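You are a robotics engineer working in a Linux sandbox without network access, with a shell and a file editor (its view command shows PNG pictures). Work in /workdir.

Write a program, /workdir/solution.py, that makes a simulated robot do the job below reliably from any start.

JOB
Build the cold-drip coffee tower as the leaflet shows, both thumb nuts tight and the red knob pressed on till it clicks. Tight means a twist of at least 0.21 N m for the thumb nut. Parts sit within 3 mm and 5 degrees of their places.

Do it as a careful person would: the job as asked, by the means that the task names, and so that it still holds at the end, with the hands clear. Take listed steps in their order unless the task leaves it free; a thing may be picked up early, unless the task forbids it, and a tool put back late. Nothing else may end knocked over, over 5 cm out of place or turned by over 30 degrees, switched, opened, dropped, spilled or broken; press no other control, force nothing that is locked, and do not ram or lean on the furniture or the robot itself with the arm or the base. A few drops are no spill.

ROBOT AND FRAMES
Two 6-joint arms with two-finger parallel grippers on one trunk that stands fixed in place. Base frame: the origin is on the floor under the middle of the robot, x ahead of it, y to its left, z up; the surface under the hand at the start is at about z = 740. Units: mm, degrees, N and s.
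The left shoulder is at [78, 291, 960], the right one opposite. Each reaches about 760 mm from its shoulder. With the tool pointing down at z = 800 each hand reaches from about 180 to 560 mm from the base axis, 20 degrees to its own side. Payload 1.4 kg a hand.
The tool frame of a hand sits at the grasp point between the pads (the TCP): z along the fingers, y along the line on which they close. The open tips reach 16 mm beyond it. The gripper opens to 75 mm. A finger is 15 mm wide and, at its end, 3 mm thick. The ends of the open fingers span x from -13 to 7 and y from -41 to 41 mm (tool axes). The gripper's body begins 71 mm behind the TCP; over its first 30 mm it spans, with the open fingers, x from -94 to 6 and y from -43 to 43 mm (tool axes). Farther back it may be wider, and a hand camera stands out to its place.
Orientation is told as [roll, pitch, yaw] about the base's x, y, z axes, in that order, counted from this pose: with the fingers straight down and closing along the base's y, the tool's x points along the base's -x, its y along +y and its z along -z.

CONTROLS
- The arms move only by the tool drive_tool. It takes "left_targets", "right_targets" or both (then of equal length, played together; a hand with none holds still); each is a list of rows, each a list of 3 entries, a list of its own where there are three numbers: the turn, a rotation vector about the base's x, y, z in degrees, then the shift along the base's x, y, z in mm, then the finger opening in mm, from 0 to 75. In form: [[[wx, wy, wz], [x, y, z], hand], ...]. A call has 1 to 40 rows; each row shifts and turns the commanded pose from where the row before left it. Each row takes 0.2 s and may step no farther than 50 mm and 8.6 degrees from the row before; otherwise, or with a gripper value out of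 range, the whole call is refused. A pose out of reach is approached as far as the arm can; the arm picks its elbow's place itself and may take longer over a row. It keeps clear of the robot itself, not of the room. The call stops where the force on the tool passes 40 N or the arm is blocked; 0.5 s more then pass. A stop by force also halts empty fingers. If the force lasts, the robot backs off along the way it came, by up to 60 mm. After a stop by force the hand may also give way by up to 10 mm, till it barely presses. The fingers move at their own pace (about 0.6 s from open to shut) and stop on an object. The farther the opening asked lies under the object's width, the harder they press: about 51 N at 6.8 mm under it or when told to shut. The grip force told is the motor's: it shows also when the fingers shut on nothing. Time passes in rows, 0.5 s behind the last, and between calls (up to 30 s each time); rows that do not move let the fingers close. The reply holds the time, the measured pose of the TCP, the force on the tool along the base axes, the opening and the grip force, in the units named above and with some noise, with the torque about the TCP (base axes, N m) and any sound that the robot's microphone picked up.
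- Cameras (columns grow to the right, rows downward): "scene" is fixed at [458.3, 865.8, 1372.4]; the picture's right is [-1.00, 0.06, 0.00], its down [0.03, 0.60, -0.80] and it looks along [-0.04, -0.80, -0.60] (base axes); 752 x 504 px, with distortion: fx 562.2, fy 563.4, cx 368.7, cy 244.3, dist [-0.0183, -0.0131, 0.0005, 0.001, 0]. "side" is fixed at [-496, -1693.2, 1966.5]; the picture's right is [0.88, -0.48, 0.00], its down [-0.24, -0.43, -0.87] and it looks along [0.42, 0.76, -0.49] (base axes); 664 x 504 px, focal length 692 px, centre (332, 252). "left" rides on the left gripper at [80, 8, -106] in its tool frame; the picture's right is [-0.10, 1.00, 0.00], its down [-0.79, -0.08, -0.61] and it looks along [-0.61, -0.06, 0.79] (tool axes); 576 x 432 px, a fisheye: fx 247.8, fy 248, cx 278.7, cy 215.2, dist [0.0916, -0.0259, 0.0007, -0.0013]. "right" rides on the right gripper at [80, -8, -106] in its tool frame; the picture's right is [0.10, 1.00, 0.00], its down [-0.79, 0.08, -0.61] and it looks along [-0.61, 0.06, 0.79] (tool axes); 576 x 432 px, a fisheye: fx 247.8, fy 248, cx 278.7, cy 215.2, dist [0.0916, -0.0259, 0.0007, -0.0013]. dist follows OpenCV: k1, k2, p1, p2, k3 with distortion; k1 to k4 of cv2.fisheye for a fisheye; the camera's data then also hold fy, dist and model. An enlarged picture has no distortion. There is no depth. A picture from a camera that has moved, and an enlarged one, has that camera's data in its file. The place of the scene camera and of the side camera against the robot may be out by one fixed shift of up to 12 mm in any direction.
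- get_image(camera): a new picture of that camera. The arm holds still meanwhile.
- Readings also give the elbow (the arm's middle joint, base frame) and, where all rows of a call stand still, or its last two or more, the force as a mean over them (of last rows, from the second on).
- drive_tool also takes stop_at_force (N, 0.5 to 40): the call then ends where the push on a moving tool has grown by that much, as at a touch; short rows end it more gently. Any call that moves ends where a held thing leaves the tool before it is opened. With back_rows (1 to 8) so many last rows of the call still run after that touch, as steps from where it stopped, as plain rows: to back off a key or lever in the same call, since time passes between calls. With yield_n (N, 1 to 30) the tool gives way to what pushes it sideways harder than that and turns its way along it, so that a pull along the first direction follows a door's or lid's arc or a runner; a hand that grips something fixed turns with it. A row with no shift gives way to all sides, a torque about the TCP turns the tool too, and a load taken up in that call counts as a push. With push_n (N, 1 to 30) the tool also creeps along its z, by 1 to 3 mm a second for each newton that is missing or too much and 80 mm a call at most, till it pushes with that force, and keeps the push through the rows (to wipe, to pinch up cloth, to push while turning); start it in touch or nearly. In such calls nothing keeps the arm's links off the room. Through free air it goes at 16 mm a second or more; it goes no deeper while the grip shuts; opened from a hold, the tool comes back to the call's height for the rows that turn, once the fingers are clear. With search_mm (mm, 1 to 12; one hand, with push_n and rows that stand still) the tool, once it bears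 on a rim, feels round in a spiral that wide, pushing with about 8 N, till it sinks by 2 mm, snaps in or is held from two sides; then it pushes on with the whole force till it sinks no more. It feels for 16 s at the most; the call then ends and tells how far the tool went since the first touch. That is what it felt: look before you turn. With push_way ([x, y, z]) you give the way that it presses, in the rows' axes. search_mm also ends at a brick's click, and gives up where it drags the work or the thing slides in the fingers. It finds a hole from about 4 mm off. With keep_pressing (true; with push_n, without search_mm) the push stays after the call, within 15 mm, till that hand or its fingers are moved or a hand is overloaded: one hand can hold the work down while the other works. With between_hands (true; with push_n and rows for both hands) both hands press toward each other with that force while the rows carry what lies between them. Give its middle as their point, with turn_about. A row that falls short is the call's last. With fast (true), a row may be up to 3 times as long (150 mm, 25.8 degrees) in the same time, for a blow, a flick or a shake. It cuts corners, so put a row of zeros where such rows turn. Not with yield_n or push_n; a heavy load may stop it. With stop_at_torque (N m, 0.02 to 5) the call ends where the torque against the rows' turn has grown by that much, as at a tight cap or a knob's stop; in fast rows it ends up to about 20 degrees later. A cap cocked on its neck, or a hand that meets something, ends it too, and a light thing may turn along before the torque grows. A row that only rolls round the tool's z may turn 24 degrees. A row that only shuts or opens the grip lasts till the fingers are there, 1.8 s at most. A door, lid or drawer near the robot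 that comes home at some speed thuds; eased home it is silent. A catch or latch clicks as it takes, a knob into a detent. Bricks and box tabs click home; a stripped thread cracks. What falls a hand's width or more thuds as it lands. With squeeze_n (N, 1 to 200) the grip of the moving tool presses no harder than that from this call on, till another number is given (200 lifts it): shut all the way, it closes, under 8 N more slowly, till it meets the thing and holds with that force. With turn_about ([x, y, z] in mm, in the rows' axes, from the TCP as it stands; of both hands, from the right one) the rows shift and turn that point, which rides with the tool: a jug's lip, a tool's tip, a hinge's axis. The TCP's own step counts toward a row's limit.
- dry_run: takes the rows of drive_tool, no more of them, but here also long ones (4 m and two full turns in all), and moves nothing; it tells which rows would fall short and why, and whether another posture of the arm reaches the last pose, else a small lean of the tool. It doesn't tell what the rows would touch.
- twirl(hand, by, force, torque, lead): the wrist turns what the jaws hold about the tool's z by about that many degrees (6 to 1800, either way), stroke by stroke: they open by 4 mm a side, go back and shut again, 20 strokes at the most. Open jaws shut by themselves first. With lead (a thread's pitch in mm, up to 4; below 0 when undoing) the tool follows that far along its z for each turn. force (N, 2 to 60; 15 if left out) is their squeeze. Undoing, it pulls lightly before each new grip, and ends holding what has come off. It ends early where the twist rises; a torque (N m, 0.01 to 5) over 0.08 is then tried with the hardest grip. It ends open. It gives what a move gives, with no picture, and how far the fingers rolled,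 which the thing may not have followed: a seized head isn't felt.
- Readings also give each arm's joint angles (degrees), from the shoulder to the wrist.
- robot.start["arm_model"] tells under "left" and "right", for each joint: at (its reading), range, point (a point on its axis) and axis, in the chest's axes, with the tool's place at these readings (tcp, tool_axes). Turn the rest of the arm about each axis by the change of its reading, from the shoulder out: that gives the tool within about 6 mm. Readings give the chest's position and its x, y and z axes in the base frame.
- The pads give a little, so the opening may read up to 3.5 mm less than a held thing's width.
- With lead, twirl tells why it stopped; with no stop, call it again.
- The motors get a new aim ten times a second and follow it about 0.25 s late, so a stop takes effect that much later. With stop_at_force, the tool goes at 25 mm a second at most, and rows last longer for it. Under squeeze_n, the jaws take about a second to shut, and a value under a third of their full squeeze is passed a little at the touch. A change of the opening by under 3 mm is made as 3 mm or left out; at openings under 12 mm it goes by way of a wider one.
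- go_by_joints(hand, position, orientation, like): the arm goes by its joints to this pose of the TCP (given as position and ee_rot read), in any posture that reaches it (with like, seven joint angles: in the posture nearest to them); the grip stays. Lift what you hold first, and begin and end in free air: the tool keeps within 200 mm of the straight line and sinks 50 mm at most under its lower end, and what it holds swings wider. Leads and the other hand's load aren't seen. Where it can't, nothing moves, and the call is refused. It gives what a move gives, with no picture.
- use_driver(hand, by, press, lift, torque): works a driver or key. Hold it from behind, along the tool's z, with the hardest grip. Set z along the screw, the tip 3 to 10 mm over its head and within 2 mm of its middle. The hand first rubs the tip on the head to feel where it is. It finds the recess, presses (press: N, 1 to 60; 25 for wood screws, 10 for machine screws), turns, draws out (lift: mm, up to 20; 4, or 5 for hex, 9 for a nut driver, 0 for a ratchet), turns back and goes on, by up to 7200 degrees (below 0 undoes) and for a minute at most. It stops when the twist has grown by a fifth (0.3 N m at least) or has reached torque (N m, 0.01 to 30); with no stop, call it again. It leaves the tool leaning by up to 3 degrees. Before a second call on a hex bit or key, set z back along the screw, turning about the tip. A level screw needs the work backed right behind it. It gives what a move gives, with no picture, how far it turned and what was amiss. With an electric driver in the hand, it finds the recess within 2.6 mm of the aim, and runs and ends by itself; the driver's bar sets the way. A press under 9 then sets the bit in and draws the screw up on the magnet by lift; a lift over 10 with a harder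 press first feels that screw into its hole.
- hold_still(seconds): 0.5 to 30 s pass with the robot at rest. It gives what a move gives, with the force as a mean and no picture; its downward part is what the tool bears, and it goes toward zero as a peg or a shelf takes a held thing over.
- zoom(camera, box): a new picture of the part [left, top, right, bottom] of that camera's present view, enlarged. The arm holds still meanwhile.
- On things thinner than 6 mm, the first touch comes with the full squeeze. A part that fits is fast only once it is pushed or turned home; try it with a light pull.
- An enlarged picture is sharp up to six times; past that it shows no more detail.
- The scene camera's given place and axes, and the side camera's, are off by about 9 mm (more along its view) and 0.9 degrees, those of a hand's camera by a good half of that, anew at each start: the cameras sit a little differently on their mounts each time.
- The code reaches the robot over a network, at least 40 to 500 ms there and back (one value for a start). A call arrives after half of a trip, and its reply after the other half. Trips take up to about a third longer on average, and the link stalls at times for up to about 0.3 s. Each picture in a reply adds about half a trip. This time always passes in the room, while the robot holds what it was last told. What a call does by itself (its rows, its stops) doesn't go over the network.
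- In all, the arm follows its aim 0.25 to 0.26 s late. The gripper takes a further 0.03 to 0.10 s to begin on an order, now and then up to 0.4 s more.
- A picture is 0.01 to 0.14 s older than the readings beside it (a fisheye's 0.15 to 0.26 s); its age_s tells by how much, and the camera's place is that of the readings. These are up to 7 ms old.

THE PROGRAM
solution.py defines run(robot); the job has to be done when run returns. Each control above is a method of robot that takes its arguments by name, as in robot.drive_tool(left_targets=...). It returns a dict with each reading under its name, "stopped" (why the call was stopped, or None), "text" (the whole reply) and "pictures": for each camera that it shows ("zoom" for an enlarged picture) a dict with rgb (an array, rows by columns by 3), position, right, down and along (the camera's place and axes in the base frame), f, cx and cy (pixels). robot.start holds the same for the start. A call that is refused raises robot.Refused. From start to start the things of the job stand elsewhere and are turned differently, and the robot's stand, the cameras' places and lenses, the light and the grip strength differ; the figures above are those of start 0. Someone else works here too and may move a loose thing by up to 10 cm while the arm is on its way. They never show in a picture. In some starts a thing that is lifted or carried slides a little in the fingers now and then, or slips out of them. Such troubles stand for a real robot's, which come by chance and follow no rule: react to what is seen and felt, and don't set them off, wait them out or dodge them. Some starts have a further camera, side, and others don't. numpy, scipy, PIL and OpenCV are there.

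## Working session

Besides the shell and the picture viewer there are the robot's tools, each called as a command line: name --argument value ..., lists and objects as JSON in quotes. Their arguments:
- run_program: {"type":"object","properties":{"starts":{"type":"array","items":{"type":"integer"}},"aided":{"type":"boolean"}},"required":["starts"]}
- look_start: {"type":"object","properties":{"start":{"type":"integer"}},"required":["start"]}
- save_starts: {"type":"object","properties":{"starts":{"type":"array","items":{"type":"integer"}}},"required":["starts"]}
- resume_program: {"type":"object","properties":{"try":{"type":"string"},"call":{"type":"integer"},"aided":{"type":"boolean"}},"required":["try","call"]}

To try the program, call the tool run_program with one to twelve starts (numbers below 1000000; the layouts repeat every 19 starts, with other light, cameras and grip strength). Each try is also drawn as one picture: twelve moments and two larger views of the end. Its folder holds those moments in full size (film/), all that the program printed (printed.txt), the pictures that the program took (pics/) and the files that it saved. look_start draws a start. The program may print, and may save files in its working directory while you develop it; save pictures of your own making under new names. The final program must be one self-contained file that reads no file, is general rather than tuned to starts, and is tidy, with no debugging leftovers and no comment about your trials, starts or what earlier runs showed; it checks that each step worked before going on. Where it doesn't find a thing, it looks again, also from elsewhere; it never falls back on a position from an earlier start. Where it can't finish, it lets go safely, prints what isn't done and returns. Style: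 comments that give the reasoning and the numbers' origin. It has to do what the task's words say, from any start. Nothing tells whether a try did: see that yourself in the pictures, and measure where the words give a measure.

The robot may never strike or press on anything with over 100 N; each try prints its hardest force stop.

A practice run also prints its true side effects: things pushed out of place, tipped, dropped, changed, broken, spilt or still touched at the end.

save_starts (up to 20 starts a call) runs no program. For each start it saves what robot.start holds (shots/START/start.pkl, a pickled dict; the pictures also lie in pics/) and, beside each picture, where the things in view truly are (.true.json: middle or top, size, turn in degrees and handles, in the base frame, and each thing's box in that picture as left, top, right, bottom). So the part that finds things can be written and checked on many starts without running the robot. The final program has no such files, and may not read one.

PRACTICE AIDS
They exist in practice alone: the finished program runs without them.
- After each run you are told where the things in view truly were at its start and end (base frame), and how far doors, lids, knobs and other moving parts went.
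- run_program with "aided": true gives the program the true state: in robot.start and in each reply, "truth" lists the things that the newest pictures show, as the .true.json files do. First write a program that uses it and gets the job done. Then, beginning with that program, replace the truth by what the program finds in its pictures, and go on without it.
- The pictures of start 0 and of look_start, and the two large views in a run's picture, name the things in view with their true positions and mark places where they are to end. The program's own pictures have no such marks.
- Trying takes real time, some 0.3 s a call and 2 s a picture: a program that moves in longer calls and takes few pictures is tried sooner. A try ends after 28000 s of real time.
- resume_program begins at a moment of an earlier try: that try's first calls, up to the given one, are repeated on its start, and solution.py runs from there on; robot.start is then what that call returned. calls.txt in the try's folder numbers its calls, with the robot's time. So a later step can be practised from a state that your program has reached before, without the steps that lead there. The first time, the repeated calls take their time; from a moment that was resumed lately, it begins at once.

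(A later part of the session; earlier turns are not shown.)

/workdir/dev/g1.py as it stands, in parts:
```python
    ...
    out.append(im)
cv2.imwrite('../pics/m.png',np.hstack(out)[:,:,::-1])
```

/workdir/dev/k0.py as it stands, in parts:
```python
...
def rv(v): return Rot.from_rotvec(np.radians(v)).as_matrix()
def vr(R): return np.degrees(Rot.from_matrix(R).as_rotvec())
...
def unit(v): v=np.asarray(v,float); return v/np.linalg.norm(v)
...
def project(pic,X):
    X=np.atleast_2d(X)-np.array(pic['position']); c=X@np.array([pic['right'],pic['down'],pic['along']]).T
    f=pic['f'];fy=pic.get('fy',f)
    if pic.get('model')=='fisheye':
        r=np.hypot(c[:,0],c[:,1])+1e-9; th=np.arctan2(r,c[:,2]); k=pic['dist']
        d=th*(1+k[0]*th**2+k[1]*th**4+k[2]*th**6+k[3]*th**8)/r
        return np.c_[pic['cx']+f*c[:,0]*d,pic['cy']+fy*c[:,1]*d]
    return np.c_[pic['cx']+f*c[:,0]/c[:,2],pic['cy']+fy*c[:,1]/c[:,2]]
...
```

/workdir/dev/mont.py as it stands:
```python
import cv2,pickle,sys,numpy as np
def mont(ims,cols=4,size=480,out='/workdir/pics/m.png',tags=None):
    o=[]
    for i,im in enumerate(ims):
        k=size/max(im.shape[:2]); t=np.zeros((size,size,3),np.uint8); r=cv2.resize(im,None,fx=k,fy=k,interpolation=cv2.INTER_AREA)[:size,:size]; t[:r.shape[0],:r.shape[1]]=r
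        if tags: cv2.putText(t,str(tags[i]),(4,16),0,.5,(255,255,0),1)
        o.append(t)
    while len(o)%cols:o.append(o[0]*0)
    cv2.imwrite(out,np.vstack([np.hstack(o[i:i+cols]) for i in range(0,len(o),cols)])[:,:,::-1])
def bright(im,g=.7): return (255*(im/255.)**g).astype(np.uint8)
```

View /workdir/pics/m.png

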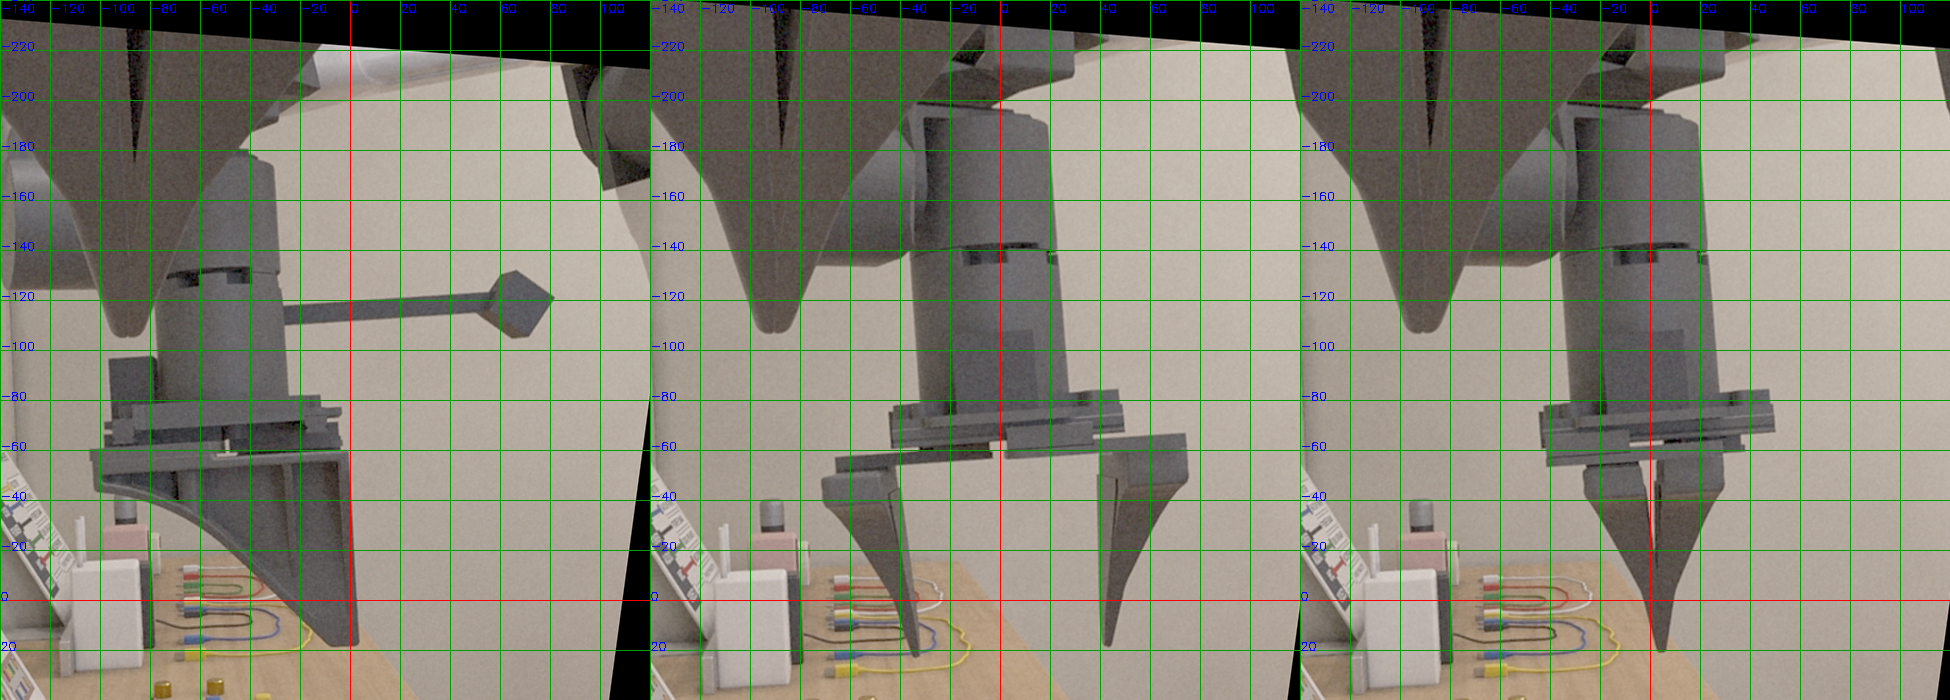

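```bash
cd /workdir
cd dev; cat > v0.py <<'EOF'
from k0 import *
def edge_image(rgb,blur=1.0): return cv2.GaussianBlur(np.log(rgb.astype(np.float32)+16),(0,0),blur)
def field(img):
    gx=cv2.Sobel(img,cv2.CV_32F,1,0,ksize=3)/8; gy=cv2.Sobel(img,cv2.CV_32F,0,1,ksize=3)/8
    a=(gx*gx-gy*gy).sum(2); b=(2*gx*gy).sum(2); m=np.hypot(a,b)
    return np.dstack([a,b])/(m+.03**2)[...,None]
class View:
    def __init__(s,pic):
        s.pic=pic; s.p=np.array(pic['position'],float); s.R=Rot.from_matrix(np.array([pic['right'],pic['down'],pic['along']]).T).as_matrix()
        s.p0,s.R0=s.p.copy(),s.R.copy(); s.img=edge_image(pic['rgb'],.8); s.F=cv2.GaussianBlur(field(s.img),(0,0),1.0)
    def proj(s,X,p=None,R=None):
        R=s.R if R is None else R; p=s.p if p is None else p
        return project(dict(s.pic,position=p,right=R[:,0],down=R[:,1],along=R[:,2]),X)
def circle(r,z,cx=0,cy=0,n=None):
    n=n or int(max(12,r*2.5)); a=np.arange(n)*2*np.pi/n
    return np.c_[cx+r*np.cos(a),cy+r*np.sin(a),z+0*a],np.c_[-np.sin(a),np.cos(a),0*a]
def line(a,b,step=4):
    a=np.array(a,float);b=np.array(b,float);n=int(max(2,np.linalg.norm(b-a)/step));t=(np.arange(n)+.5)/n
    return a+t[:,None]*(b-a),np.tile(unit(b-a),(n,1))
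def samples(shape,C):
    o=[]
    for f in shape:
        if f[0]=='c': o.append(circle(*f[1:]))
        if f[0]=='l': o.append(line(*f[1:]))
        if f[0] in 'tg':
            ri,r,z0,z1=f[1:5];c=np.array(f[5:7] or (0,0),float);d=C[:2]-c;D=np.linalg.norm(d)
            if D>r+1 and z1-z0>4:
                for sg in(1,-1):
                    a=np.arctan2(d[1],d[0])+sg*np.arccos(r/D);x=c+r*np.array([np.cos(a),np.sin(a)])
                    o.append(line([*x,z0+1],[*x,z1-1],3))
    return np.vstack([a for a,b in o]),np.vstack([b for a,b in o])
def hidden(shape,X,C,eps=.15):
    d=C-X; h=np.zeros(len(X),bool); d[np.abs(d)<1e-9]=1e-9
    for f in shape:
        if f[0]=='t':
            ri,r,z0,z1=f[1:5];c=np.array(f[5:7] or (0,0),float)
            a=(z0+eps-X[:,2])/d[:,2];b=(z1-eps-X[:,2])/d[:,2];ta=np.maximum(np.minimum(a,b),0);tb=np.minimum(np.maximum(a,b),1)
            x=X[:,:2]-c;e=d[:,:2];tm=np.clip(-(x*e).sum(1)/(e*e).sum(1),ta,tb);rr=lambda t:np.linalg.norm(x+t[:,None]*e,axis=1)
            h|=(ta<tb)&(rr(tm)<r-eps)&(np.maximum(rr(ta),rr(tb))>ri+eps)
        if f[0]=='b':
            a=(np.array(f[1])+eps-X)/d;b=(np.array(f[2])-eps-X)/d
            h|=np.maximum(np.minimum(a,b).max(1),0)<np.minimum(np.maximum(a,b).min(1),1)
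    return h
def box(a,b,z0,z1,bottom=True):
    c=[(-a,-b),(a,-b),(a,b),(-a,b)]
    return [('b',(-a,-b,z0),(a,b,z1))]+[('l',(*c[i],z),(*c[i-1],z)) for i in range(4) for z in ((z0,z1) if bottom else (z1,))]
def peaks(v,u,n,S):
    s=np.arange(-S-1,S+1.01,.5,dtype=np.float32); t=np.c_[-n[:,1],n[:,0]]; P=0
    for k in(-1.5,0,1.5):
        g=(u+k*t)[:,None]+s[None,:,None]*n[:,None]; P=P+cv2.remap(v.img,g[...,0].astype(np.float32),g[...,1].astype(np.float32),cv2.INTER_CUBIC,borderMode=cv2.BORDER_REPLICATE)/3
    G=np.linalg.norm(P[:,2:]-P[:,:-2],axis=2); l,m,r=G[:,:-2],G[:,1:-1],G[:,2:]
    ok=(m>l)&(m>=r); off=s[2:-2]+.25*(l-r)/np.minimum(l+r-2*m,-1e-6)*ok
    return off,ok*m*m/(m*m+.04**2)
def draw(v,bodies,k=1,g=.6):
    im=cv2.resize((255*(v.pic['rgb']/255.)**g).astype(np.uint8),None,fx=k,fy=k,interpolation=cv2.INTER_CUBIC)
    for sh,p,R in bodies:
        C=R.T@(v.p-p);X,T=samples(sh,C);X=X[~hidden(sh,X,C)]
        for u in v.proj(p+X@R.T): 
            if np.abs(u).max()<2000: cv2.circle(im,(int(((u[0]+.5)*k-.5)*8),int(((u[1]+.5)*k-.5)*8)),8,(0,255,0),-1,cv2.LINE_AA,3)
    return im
def measure(v,sh,p,R,mask=None):
    C=R.T@(v.p-p);X,T=samples(sh,C);ok=~hidden(sh,X,C)
    u=v.proj(p+X@R.T);t=v.proj(p+(X+.1*T)@R.T)-u;t/=np.linalg.norm(t,axis=1)[:,None]+1e-12
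    h,w=v.img.shape[:2];ok&=(u[:,0]>3)&(u[:,0]<w-4)&(u[:,1]>3)&(u[:,1]<h-4)
    if mask is not None: ok&=mask[np.clip(u[:,1],0,h-1).astype(int),np.clip(u[:,0],0,w-1).astype(int)]
    return X[ok],u[ok],np.c_[-t[:,1],t[:,0]][ok],ok
def shift_search(v,u,n,S,step=1):
    d=np.arange(-S,S+1,step,dtype=np.float32);D=np.stack(np.meshgrid(d,d),-1).reshape(-1,2)
    g=(u[None]+D[:,None]).astype(np.float32);F=cv2.remap(v.F,g[...,0],g[...,1],cv2.INTER_LINEAR)
    sc=(F*np.c_[n[:,0]**2-n[:,1]**2,2*n[:,0]*n[:,1]]).sum(2).mean(1);i=sc.argmax();return D[i],sc[i]
def assign(v,u,n,sig):
    off,st=peaks(v,u,n,int(2.5*sig+1.5));w=st*np.exp(-.5*(off/sig)**2);W=w.sum(1)
    return (w*off).sum(1)/(W+1e-9),W/(W+.15)
def fit_cam(v,bodies,sigs,mask=None,prior=(10,5)):
    for sig in sigs:
        Xs,us,ns=[],[],[]
        for sh,p,R in bodies:
            X,u,n,_=measure(v,sh,p,R,mask);Xs.append(p+X@R.T);us.append(u);ns.append(n)
        X,u,n=map(np.vstack,(Xs,us,ns)); r,w=assign(v,u,n,sig)
        J=np.array([((v.proj(X,v.p+e[:3],rv(e[3:])@v.R)-u)*n).sum(1)/.01 for e in np.eye(6)*.01]).T
        P=np.diag(1/np.repeat(prior,3)**2.); w2=w/sig**2*.3
        H=J.T@(J*w2[:,None])+P;d=np.linalg.solve(H,J.T@(w2*r)-P@np.r_[v.p-v.p0,vr(v.R@v.R0.T)]);v.p=v.p+d[:3];v.R=rv(d[3:])@v.R
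    return w.mean(),np.linalg.inv(H)
EOF
cat > m1.py <<'EOF'
# read the lathe profiles: fit the camera on the main circles, then map the edge response over (r,z)
from v0 import *; from mont import *
L=pickle.load(open('../runs/005_start0/log.pkl','rb'))
T={}
for t in L[0]['truth'] or []: pass
import json
for t in json.load(open('../shots/0/pics/000_scene.true.json'))['things']: T.setdefault(t['name'],[]).append(t)
def pose(n,i=0): t=T[n][i]; return np.array([*t['centre'][:2],t['foot_top_z'][0]]),rv([0,0,t['yaw']])
S={'mesh filter':[('t',0,24,0,3),('c',24,3),('c',20,3),('t',0,6,18,28),('c',6,27.5),('c',6,18),('t',0,2.5,3,18)],
'filter cup':[('t',28.2,28.5,54,64),('c',28.5,64),('c',28.5,54)],
'seat collar':[('t',15,28,7,17),('c',28,16),('c',28,7),('c',15,16)],
'shower disc':[('t',3,28,7,17),('c',28,16),('c',27,17),('c',28,7),('c',3,16),('c',4,17)],
'water reservoir':[('t',28.2,28.5,64,76),('c',28.5,76),('c',28.5,64)],
'reservoir lid':[('t',4.7,28,7,17),('c',28,16),('c',28,7),('c',4.7,16)],
'walnut shelf':box(80,28,0,12)+[('c',21,12),('c',5,12,62,0),('c',5,12,-62,0)],
'dripper base':box(85,50,0,14)+[('t',0,4,14,223,62,0),('t',0,4,14,223,-62,0),('c',34,14),('c',30,17)],
'thumb nut':[('t',4.5,14,3,14),('c',14,14),('c',14,3),('c',4.5,14)]}
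ims=[];tags=[]
for i,n in((0,'mesh filter'),(3,'filter cup'),(5,'seat collar'),(7,'shower disc'),(9,'water reservoir'),(10,'reservoir lid'),(12,'walnut shelf'),(17,'dripper base'),(13,'thumb nut')):
    v=View(L[i]['pic']);p,R=pose(n)
    if n=='thumb nut': p=np.array([520,372,740.])
    if n=='dripper base': p=p+[2,0,0]
    X,u,nn,_=measure(v,S[n],p,R);F=v.F;v.F=cv2.GaussianBlur(F,(0,0),3);d,sc=shift_search(v,u,nn,140,4)
    c=v.R.T@(p-v.p);v.R=v.R@rv(np.degrees([d[1],-d[0],0])/v.pic['f']*(c[2]/np.linalg.norm(c))**2)
    X,u,nn,_=measure(v,S[n],p,R);d,sc=shift_search(v,u,nn,20,2);v.R=v.R@rv(np.degrees([d[1],-d[0],0])/v.pic['f'])
    w,_=fit_cam(v,[(S[n],p,R)],[8,8,6,6,4,4,3,3,2,2,2,1.5,1.5,1,1])
    print(n,round(sc,2),round(w,2),(v.p-v.p0).round(1),vr(v.R@v.R0.T).round(1))
    ims.append(draw(v,[(S[n],p,R)])[::-1,::-1].copy());tags.append(n)
mont(ims,3,576,tags=tags)
EOF
python3 m1.py
```

```text
mesh filter 0.42 0.76 [-1.8 -2.4 10.7] [ 2.3  1.6 -2.2]
filter cup 0.41 0.81 [-7.7 -5.3 -0. ] [ 3.3 -2.3 -2.8]
seat collar 0.49 0.86 [-4.5 -4.7  0.1] [ 3.3 -1.4 -3. ]
shower disc 0.36 0.81 [-4.1 -4.4  2.5] [ 3.2 -0.5 -2.9]
water reservoir 0.38 0.8 [-6.5 -5.5  4.6] [ 2.9  0.3 -3.1]
reservoir lid 0.45 0.81 [ 0.1 -3.3  5.4] [ 0.7 -0.  -1.8]
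walnut shelf 0.26 0.77 [-6.5 -4.1 -5.6] [-0.4 -3.5 -1.2]
dripper base 0.45 0.75 [3.2 5.3 4.3] [-0.3 -1.3 -2.9]
thumb nut 0.44 0.72 [ 0.9 -2.9 10.6] [ 0.2 -0.4 -3. ]
```

View /workdir/pics/m.png

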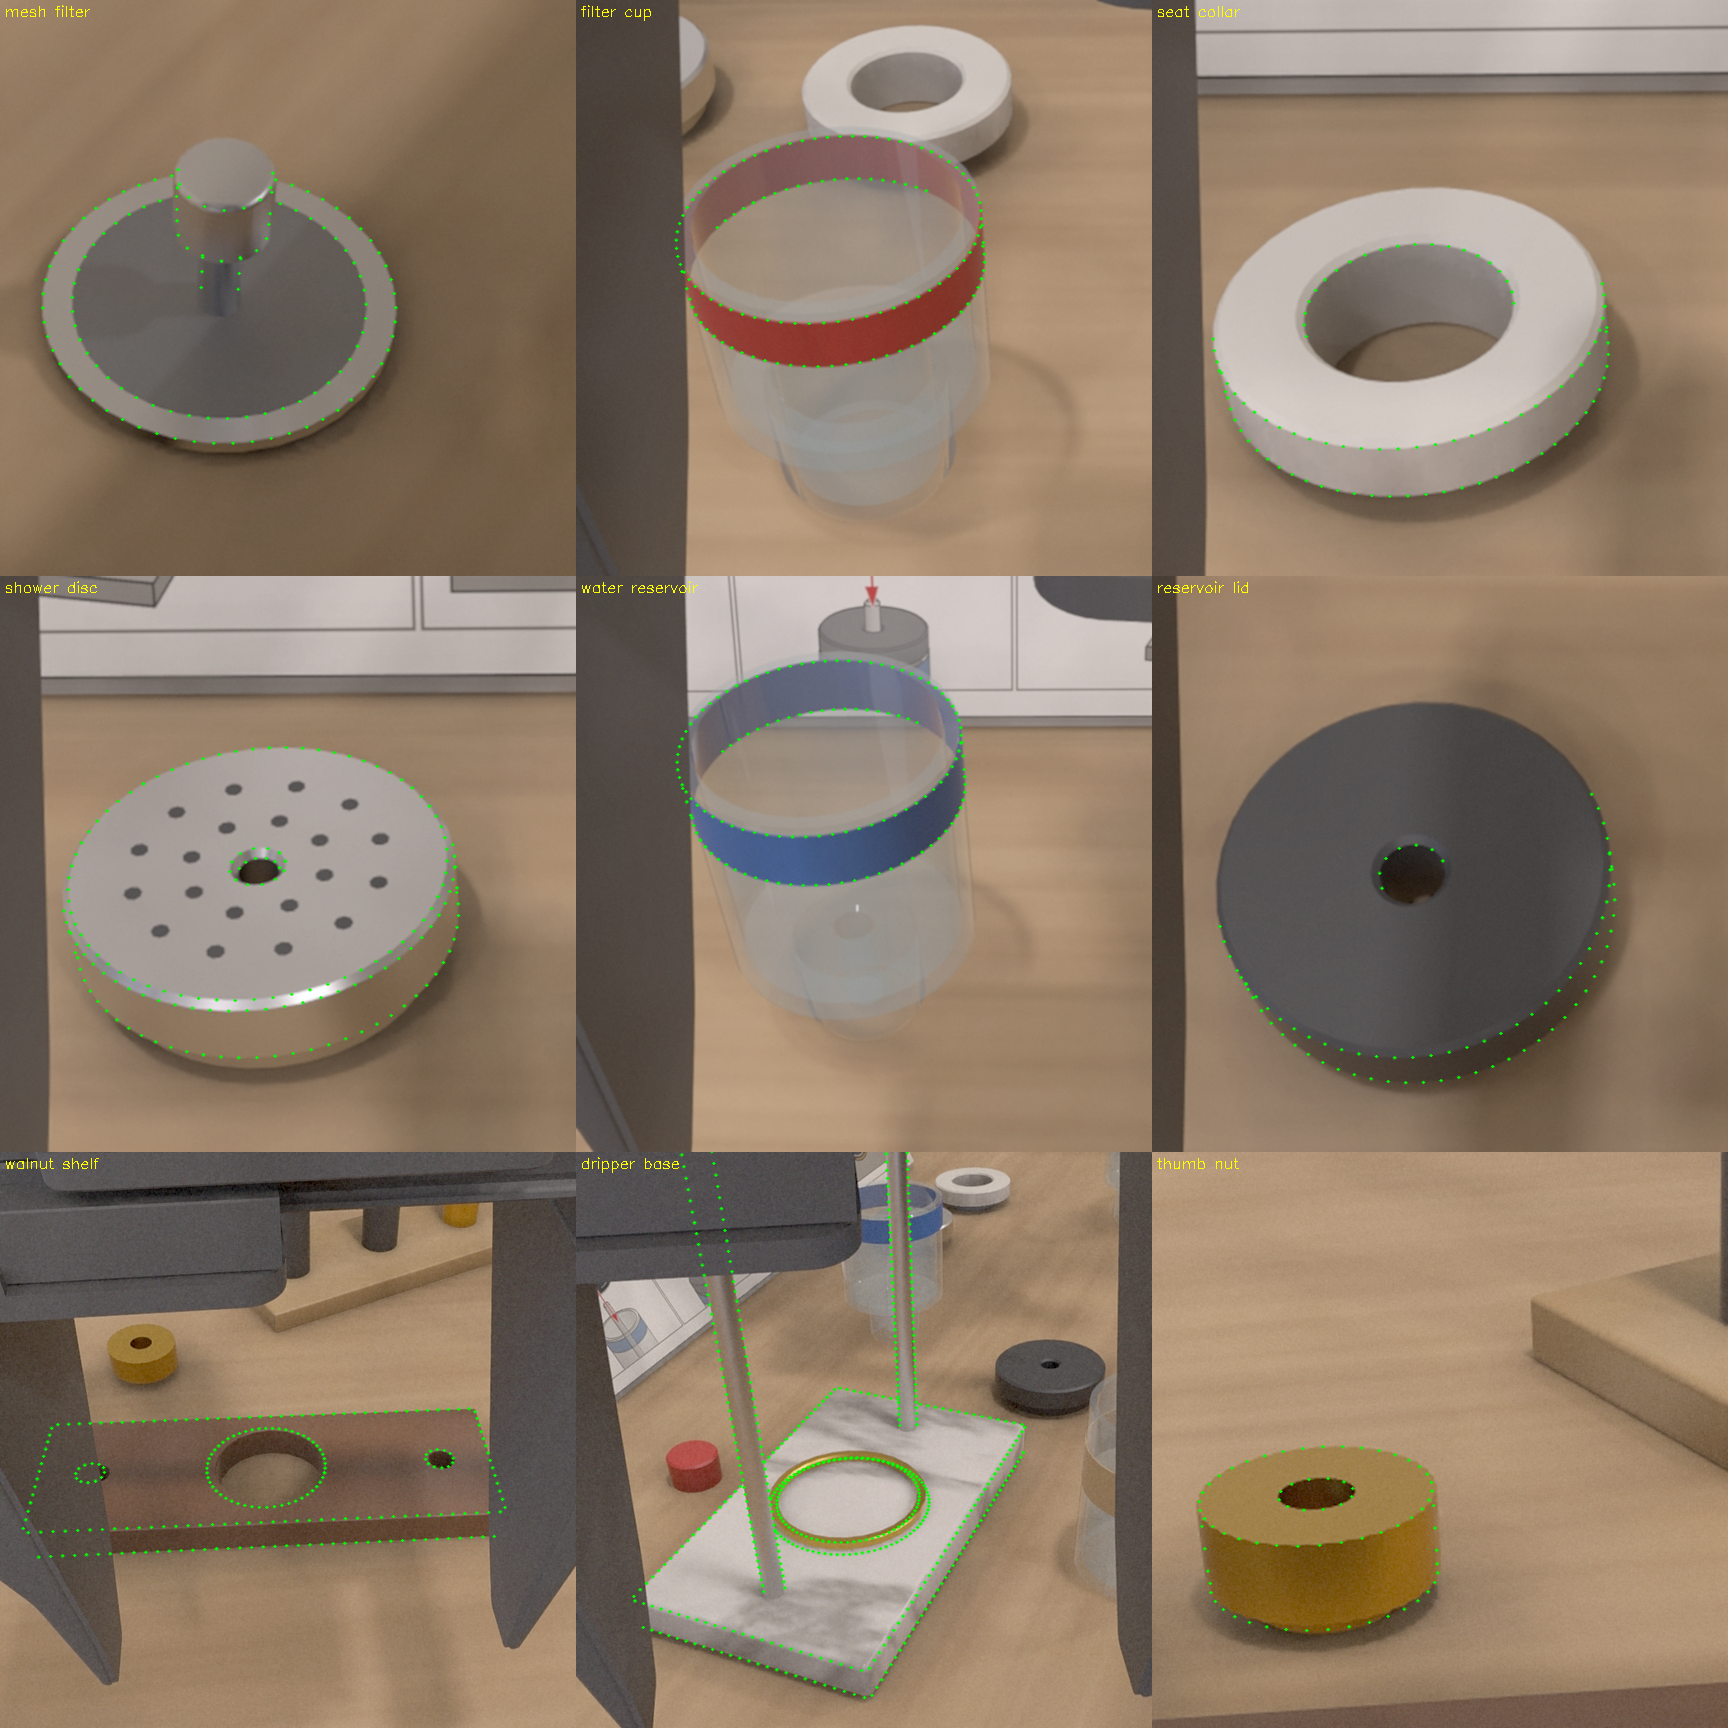

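```bash
cd /workdir/dev; cat > m2.py <<'EOF'
from v0 import *; from mont import *
import json
L=[l for l in pickle.load(open('../runs/007_start0/log.pkl','rb')) if l['tag']=='cal']
S={'mesh filter':[('t',0,24,0,3),('c',24,3),('c',20,3)],
'filter cup':[('t',28.2,28.5,54,64),('c',28.5,64),('c',28.5,54)],
'seat collar':[('t',15,28,7,16.5),('c',28,16.5),('c',28,7),('c',15,16.5)],
'shower disc':[('t',3,28,7,16.5),('c',28,16.5),('c',28,7)],
'water reservoir':[('t',28.2,28.5,64,76),('c',28.5,76),('c',28.5,64)],
'reservoir lid':[('t',4.7,28,7,16.5),('c',28,16.5),('c',28,7)],
'walnut shelf':box(80,28,0,12)+[('c',20,12),('c',5,12,60,0),('c',5,12,-60,0)],
'dripper base':box(85,50,0,14)+[('t',0,4,14,223,60,0),('t',0,4,14,223,-60,0)],
'long spacer':[('t',4.5,9,0,100),('c',9,100)],'short spacer':[('t',4.5,9,0,70),('c',9,70)],
'thumb nut':[('t',4.5,14,4,14),('c',14,14),('c',14,4),('c',4.5,14)]}
def pose(t): return np.array([*t['centre'][:2],t['foot_top_z'][0]]),rv([0,0,t['yaw']])
T0=json.load(open('../shots/0/pics/000_scene.true.json'))['things']
masks={}
for side in('left','right'):
    st=np.array([l['pic']['rgb'].max(2) for l in L if l['side']==side]); m=(np.percentile(st,85,axis=0)>75).astype(np.uint8)
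    masks[side]=cv2.erode(m,np.ones((7,7)))>0
out=[];ims=[]
for l in L:
    v=View(l['pic']);m=masks[l['side']]
    B=[(S[t['name']],*pose(t)) for t in [t for t in T0 if t['name']!='dripper base']+[t for t in l['truth'] if t['name']=='dripper base'] if t['name'] in S]
    Xs=[];ns=[]
    for sh,p,R in B:
        X,u,n,_=measure(v,sh,p,R,m);Xs.append(p+X@R.T);ns.append(n)
    X=np.vstack(Xs);n=np.vstack(ns)
    if len(X)<200: continue
    v.F=cv2.GaussianBlur(v.F,(0,0),1);best=(-1,)
    for a in np.arange(-6,6.1,1.):
        R=v.R0@rv([0,0,a]);d,sc=shift_search(v,v.proj(X[::3],R=R),n[::3],26,2)
        if sc>best[0]:best=(sc,R@rv(np.degrees([d[1],-d[0],0])/248))
    v.R=best[1]
    w,C=fit_cam(v,B,[5,4,4,3,3,2,2,1.5,1.5,1,1,.7,.7,.7],m)
    sd=np.sqrt(np.diag(C))
    out.append(dict(side=l['side'],r=l['r'],p0=v.p0,R0=v.R0,p=v.p,R=v.R,C=C,w=w))
    if len(out)%4==0: print(l['side'],len(X),round(best[0],2),round(w,2),(v.p-v.p0).round(1),vr(v.R@v.R0.T).round(2),sd.round(2),np.round(l['r'][l['side']+'_joint angles']))
    if len(out)%12==0: ims.append(draw(v,B,1))
pickle.dump(out,open('cal0.pkl','wb')); print(len(out),np.round([o['w'] for o in out],2))
EOF
time python3 m2.py
cat > m3.py <<'EOF'
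from v0 import *
from scipy.optimize import least_squares
D=pickle.load(open('cal0.pkl','rb')); st=pickle.load(open('../shots/0/start.pkl','rb'))
np.set_printoptions(precision=2,suppress=True,linewidth=160)
for side in('left','right'):
    K=Kin(st['arm_model'][side],np.array(st['chest position']))
    d=[o for o in D if o['side']==side]
    prev=None
    for o in d:
        o['q']=np.array(o['r'][side+'_joint angles'])[[0,1,3,4,5,6]]; p,R,P,A=K.fk(o['q'],True); o['P'],o['A'],o['tp'],o['tR']=P,A,p,R
        o['dir']=np.sign(o['q']-prev) if prev is not None else np.zeros(6); prev=o['q']
        W=p+R@[-44,0,-166]
        ms=[(P[1]/2+P[2]/2,1.2,1),(P[2]/2+P[3]/2,1.0,2),(P[3]/2+P[4]/2,.45,3),(W,.4,4),(p+R@[-40,0,-85],.7,5)]
        o['tau']=np.array([sum(A[j]@np.cross(c-P[j],[0,0,-9.8*m])/1000 for c,m,k in ms if k>=j) for j in range(6)])
    print(side,'fk-read',np.std([o['tp']-o['r'][side+'_position'] for o in d],0))
    d=[o for o in d if o['w']>np.median([o['w'] for o in d])-.08]
    def design(o,terms):
        Jq=np.vstack([np.radians(np.cross(o['A'],o['p0']-o['P'])).T,o['A'].T]); M=[];pr=[]
        M.append(Jq);pr+=[3]*6
        M.append(np.block([[o['R0'],np.zeros((3,3))],[np.zeros((3,3)),o['R0']]]));pr+=[5]*3+[.6]*3
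        if 'g' in terms: M.append(Jq*o['tau']);pr+=[.3,.3,.3,1,1,1]
        if 'b' in terms: M.append(Jq*o['dir']);pr+=[.5]*6
        if 's' in terms: M.append(Jq*np.sign(o['tau']));pr+=[.5]*6
        if 'k' in terms: M.append(Jq*(o['q']-K.at)/57.3);pr+=[1]*6
        if 'h' in terms: M.append(Jq*np.sin(np.radians(o['q'])));M.append(Jq*np.cos(np.radians(o['q'])));pr+=[1]*12
        if 'o' in terms: M.append(np.block([[np.eye(3),np.radians(np.cross(np.eye(3),o['p0']-o['P'][0])).T],[np.zeros((3,3)),np.eye(3)]]));pr+=[3]*3+[.5]*3
        return np.hstack(M),np.array(pr)
    for terms in('','g','gb','gs','gk','gh','go','gbo','gbsho'):
        H=0;b=0
        for o in d:
            M,pr=design(o,terms);y=np.r_[o['p']-o['p0'],vr(o['R']@o['R0'].T)];Wt=np.linalg.inv(o['C']+np.diag([.5]*3+[.01]*3));H=H+M.T@Wt@M;b=b+M.T@Wt@y
        x=np.linalg.solve(H+np.diag(1/pr**2),b)
        r=np.array([np.r_[o['p']-o['p0'],vr(o['R']@o['R0'].T)]-design(o,terms)[0]@x for o in d])
        print(terms,len(d),1.48*np.median(np.abs(r),0),x if terms in('g','gb','gs') else '')
EOF
python3 m3.py
```

```text
right 1668 0.52 0.74 [-12.6  -2.   -2.5] [ 4.92  0.51 -3.3 ] [0.43 0.36 0.7  0.05 0.06 0.03] [-21.  19.   0.  74.  65.  58. -52.]
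right 1276 0.58 0.68 [-12.9   1.1   0.8] [ 3.49 -0.29 -5.17] [0.37 0.27 0.35 0.04 0.07 0.02] [ 17.   9.   0. 100.  72.  90. -16.]
right 1475 0.57 0.75 [-7.4  1.9  1.3] [ 4.71 -0.19 -3.48] [0.38 0.38 0.39 0.04 0.07 0.03] [20. 20.  0. 64. 80. 93. 11.]
right 1016 0.41 0.72 [-17.6  -7.9  -1.4] [ 3.22 -0.68 -6.16] [0.42 0.3  0.41 0.05 0.08 0.03] [ 25.  -7.   0. 132.  61. 101. -60.]
right 1472 0.54 0.73 [-6.8  0.6 -0.6] [ 4.94 -2.19 -3.48] [0.55 0.35 0.56 0.05 0.08 0.03] [-13.  18.   0.  70.  74.  83. -19.]
right 1503 0.49 0.68 [-7.9 -8.9 -2. ] [ 3.76  1.98 -2.91] [0.43 0.42 0.91 0.07 0.06 0.05] [  2.  33.   0.  58.  72.  46. -68.]
right 1469 0.48 0.71 [-15.4  -2.1  -1. ] [ 4.71  1.37 -3.03] [0.34 0.19 0.39 0.04 0.07 0.03] [ -9.  -2.   0. 123.  38.  58. -52.]
right 876 0.71 0.76 [3. 5. 6.] [ 1.79 -1.21 -5.55] [0.62 0.58 0.4  0.1  0.12 0.03] [-8. 17.  0. 99. 75. 85. 27.]
right 1095 0.55 0.75 [-17.1  -7.5  -2.4] [ 3.1   1.29 -5.17] [0.73 0.34 0.63 0.06 0.12 0.03] [ 25. -18.   0. 114.  78.  78. -62.]
left 1282 0.51 0.77 [4.7 2.5 6.5] [-1.23 -2.03 -2.21] [0.47 0.4  0.78 0.06 0.08 0.04] [  10.   26.    0.   60.   85.   53. -102.]
left 1278 0.55 0.75 [ 3.3 -1.5  4.9] [-1.61 -0.79 -1.5 ] [0.47 0.28 0.46 0.05 0.1  0.03] [  25.   30.    0.   70.   88.   71. -117.]
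left 930 0.45 0.67 [0.7 2.6 0.2] [-1.45 -2.15 -2.48] [0.17 0.29 0.21 0.03 0.05 0.03] [ 22.   2.   0. 119.  45.  54. -91.]
left 1185 0.48 0.76 [0.4 2.2 3.7] [-1.6  -1.77 -1.77] [0.26 0.32 0.47 0.05 0.06 0.04] [ 18.  10.   0.  96.  66.  63. -92.]
left 722 0.34 0.71 [-6.6  3.5  0.7] [ 0.78  0.33 -0.65] [0.26 0.29 0.3  0.04 0.05 0.04] [ 19.   4.   0. 107.  15.  97. -30.]
left 932 0.48 0.74 [-2.5  2.3  0.8] [-0.02 -2.24 -1.69] [0.22 0.4  0.78 0.08 0.06 0.04] [ 21.  -2.   0. 120.  18.  62. -60.]
left 1240 0.38 0.73 [ 0.8  6.3 -0.5] [-0.48 -0.63 -0.94] [0.28 0.21 0.13 0.02 0.05 0.03] [  14.   35.    0.   75.   70.   50. -116.]
left 1788 0.57 0.75 [-3.8 -1.7  3.1] [ 0.36 -1.99 -1.79] [0.3  0.21 0.31 0.03 0.06 0.02] [28. 14.  0. 89. 60. 98. 11.]
71 [0.75 0.72 0.75 0.74 0.7  0.71 0.71 0.68 0.72 0.72 0.71 0.75 0.6  0.22
 0.61 0.72 0.75 0.7  0.73 0.73 0.71 0.74 0.71 0.68 0.69 0.73 0.72 0.71
 0.73 0.72 0.7  0.76 0.73 0.73 0.73 0.75 0.76 0.77 0.78 0.77 0.78 0.76
 0.76 0.75 0.78 0.76 0.74 0.67 0.63 0.77 0.71 0.76 0.76 0.76 0.79 0.71
 0.71 0.77 0.7  0.74 0.68 0.77 0.74 0.73 0.77 0.48 0.71 0.75 0.75 0.7
 0.75]
left fk-read [0.21 0.2  0.29]
 32 [1.99 2.84 1.65 0.42 0.41 0.53] 
g 32 [2.14 2.78 1.93 0.47 0.4  0.53] [-0.02 -0.65  2.91 -1.96 -0.59 -1.84 -1.79  4.91 -4.51 -0.77  0.23  0.48  0.    0.01 -0.28  1.17  1.82  0.32]
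gb 32 [1.62 2.36 1.84 0.32 0.51 0.41] [ 0.01 -1.48  1.16 -1.11 -0.59 -1.6  -1.36  3.16 -4.41 -0.47  0.05  0.6   0.    0.1  -0.02  0.3   0.85  0.73  0.02 -0.05  0.22 -0.42 -0.27 -0.5 ]
gs 32 [2.14 2.81 1.81 0.49 0.5  0.58] [-0.   -0.69  2.74 -1.87 -0.59 -1.81 -1.85  4.68 -4.58 -0.75  0.24  0.45  0.    0.02 -0.27  1.21  2.31  0.53  0.   -0.02  0.08 -0.1  -0.12 -0.04]
gk 32 [1.94 2.2  1.69 0.44 0.55 0.62] 
gh 32 [2.08 2.22 1.99 0.45 0.53 0.62] 
go 32 [1.58 2.13 1.82 0.42 0.46 0.54] 
gbo 32 [1.06 1.93 1.64 0.37 0.49 0.4 ] 
gbsho 32 [1.3  1.91 1.8  0.32 0.42 0.26] 
right fk-read [0.2  0.21 0.22]
 33 [1.42 1.57 1.99 0.3  0.57 0.61] 
g 33 [1.56 1.47 1.57 0.28 0.58 0.61] [-1.43 -1.    0.94 -1.53 -2.73  4.06  0.22  1.67 -8.44 -0.42  0.45  0.39  0.    0.03  0.11  0.34 -0.23  0.  ]
gb 33 [1.86 1.31 1.15 0.32 0.39 0.29] [-1.4  -1.14  1.6  -1.39 -2.69  4.06  0.31  1.07 -8.61 -0.31  0.36  0.36  0.    0.05 -0.05  0.14 -1.49  0.02 -0.   -0.08  0.03 -0.28 -0.29 -0.39]
gs 33 [1.62 1.21 1.53 0.3  0.6  0.53] [-1.43 -0.98  1.13 -1.65 -2.75  4.02  0.26  1.8  -8.64 -0.38  0.45  0.41  0.    0.03  0.07  0.25 -0.47 -0.05  0.   -0.03  0.03  0.07  0.05  0.12]
gk 33 [1.7  1.22 1.62 0.3  0.44 0.48] 
gh 33 [1.48 1.25 1.33 0.29 0.49 0.41] 
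go 33 [1.56 1.06 1.42 0.24 0.44 0.59] 
gbo 33 [1.59 0.86 1.05 0.28 0.33 0.29] 
gbsho 33 [1.31 0.71 1.28 0.23 0.3  0.28] 
real	0m24.624s
user	0m25.277s
sys	0m0.626s
```

```bash
cd /workdir/dev; python3 -c "import matplotlib; print(matplotlib.__version__)"; cat >> m3.py <<'EOF'
import matplotlib; matplotlib.use('Agg'); import matplotlib.pyplot as plt
fig,ax=plt.subplots(4,6,figsize=(18,10))
for si,side in enumerate(('left','right')):
    K=Kin(st['arm_model'][side],np.array(st['chest position']))
    d=[o for o in D if o['side']==side]
    for i,o in enumerate(d):
        if i:
            pr=d[i-1];q1,_=K.ik(o['tp']*.9+.1*pr['tp'],rv(.1*vr(pr['tR']@o['tR'].T))@o['tR'],o['q']);o['dq']=(o['q']-q1)*10
        else:o['dq']=np.zeros(6)
        o['dir']=np.tanh(o['dq']/3)
    d=[o for o in d if o['w']>np.median([o['w'] for o in d])-.08]
    H=0;b=0
    for o in d:
        M,pr=design(o,'');Jq=M[:,:6];y=np.r_[o['p']-o['p0'],vr(o['R']@o['R0'].T)];o['y']=y;o['Wt']=np.linalg.inv(o['C']+np.diag([.3]*3+[.005]*3)+Jq@Jq.T*.1);H=H+M.T@o['Wt']@M;b=b+M.T@o['Wt']@y
    x=np.linalg.solve(H+np.diag(1/pr**2),b);print(x)
    E=[]
    for o in d:
        M,pr=design(o,'');Jq=M[:,:6];E.append(.1*Jq.T@o['Wt']@(o['y']-M@x))
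    E=np.array(E)
    for j in range(6):
        ax[2*si,j].scatter([o['tau'][j] if j else o['q'][0] for o in d],E[:,j],c=[o['dir'][j] for o in d],cmap='coolwarm');ax[2*si,j].set_title(f'{side} q{j+1} vs tau')
        ax[2*si+1,j].scatter([o['q'][j] for o in d],E[:,j],c=[o['dir'][j] for o in d],cmap='coolwarm');ax[2*si+1,j].set_title('vs q')
plt.tight_layout();plt.savefig('../pics/m.png',dpi=80)
EOF
python3 m3.py | tail -2
```

```text
gbo 33 [1.59 0.86 1.05 0.28 0.33 0.29] 
gbsho 33 [1.31 0.71 1.28 0.23 0.3  0.28] Traceback (most recent call last):
  File "<string>", line 1, in <module>
    import matplotlib; print(matplotlib.__version__)
    ^^^^^^^^^^^^^^^^^
ModuleNotFoundError: No module named 'matplotlib'
Traceback (most recent call last):
  File "/workdir/dev/m3.py", line 35, in <module>
    import matplotlib; matplotlib.use('Agg'); import matplotlib.pyplot as plt
    ^^^^^^^^^^^^^^^^^
ModuleNotFoundError: No module named 'matplotlib'
```

View /workdir/pics/m.png

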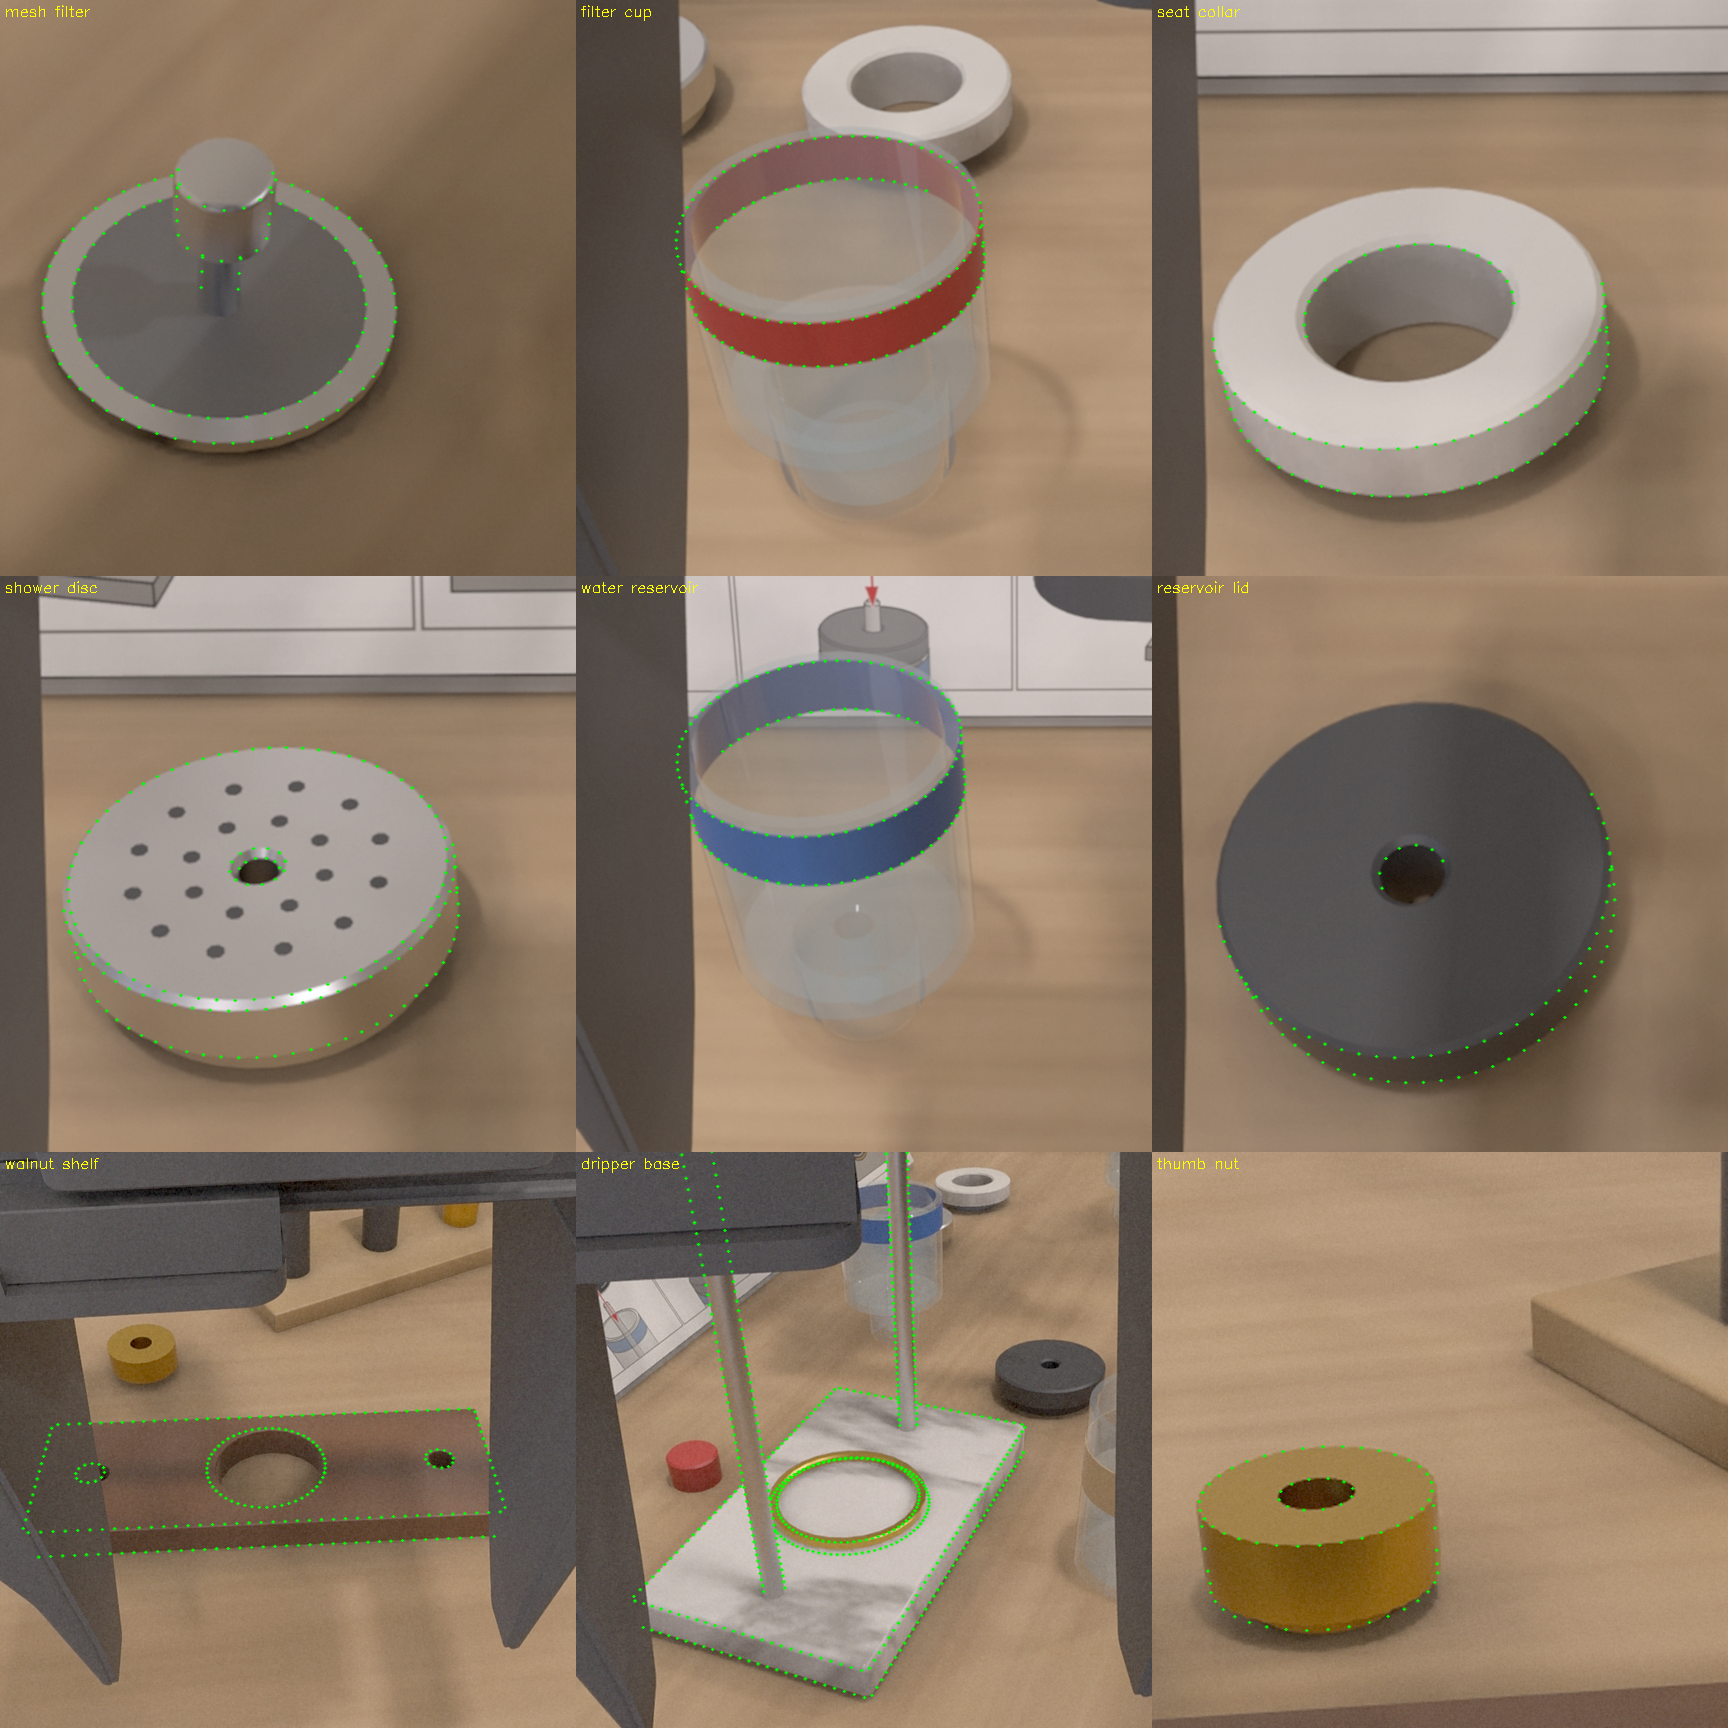

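```bash
cd /workdir/dev; cat >> mont.py <<'EOF'
def scat(x,y,c=None,title='',yl=1.2,W=240,H=170):
    im=np.full((H,W,3),255,np.uint8);x=np.array(x,float);lo,hi=x.min(),x.max()+1e-6
    cv2.line(im,(0,H//2),(W,H//2),(180,180,180))
    for i in range(len(x)):
        k=0 if c is None else c[i]; cv2.circle(im,(int(10+(x[i]-lo)/(hi-lo)*(W-20)),int(H/2-y[i]/yl*H/2)),3,(int(127-127*k),60,int(127+127*k)),-1)
    cv2.putText(im,f'{title} [{lo:.1f},{hi:.1f}]',(2,12),0,.4,(0,0,0));cv2.rectangle(im,(0,0),(W-1,H-1),(0,0,0));return im
EOF
python3 - <<'EOF'
s=open('m3.py').read()
s=s.replace("import matplotlib; matplotlib.use('Agg'); import matplotlib.pyplot as plt\nfig,ax=plt.subplots(4,6,figsize=(18,10))","from mont import *\nrows=[]")
s=s[:s.index("    for j in range(6):\n        ax[")]+'''    rows.append(np.hstack([scat([o['tau'][j] for o in d],E[:,j],[o['dir'][j] for o in d],f'{side} q{j+1} tau') for j in range(6)]))
    rows.append(np.hstack([scat([o['q'][j] for o in d],E[:,j],[o['dir'][j] for o in d],f'q') for j in range(6)]))
cv2.imwrite('../pics/m.png',np.vstack(rows))
'''
open('m3.py','w').write(s)
EOF
python3 m3.py | tail -2
```

```text
[-0.03 -0.95  1.53 -1.39 -0.62 -1.96 -0.93  3.78 -4.13 -0.32  0.13  0.28]
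[-1.59 -0.98  1.24 -1.02 -2.66  3.84  0.54  0.58 -6.6  -0.53  0.49  0.54]
```

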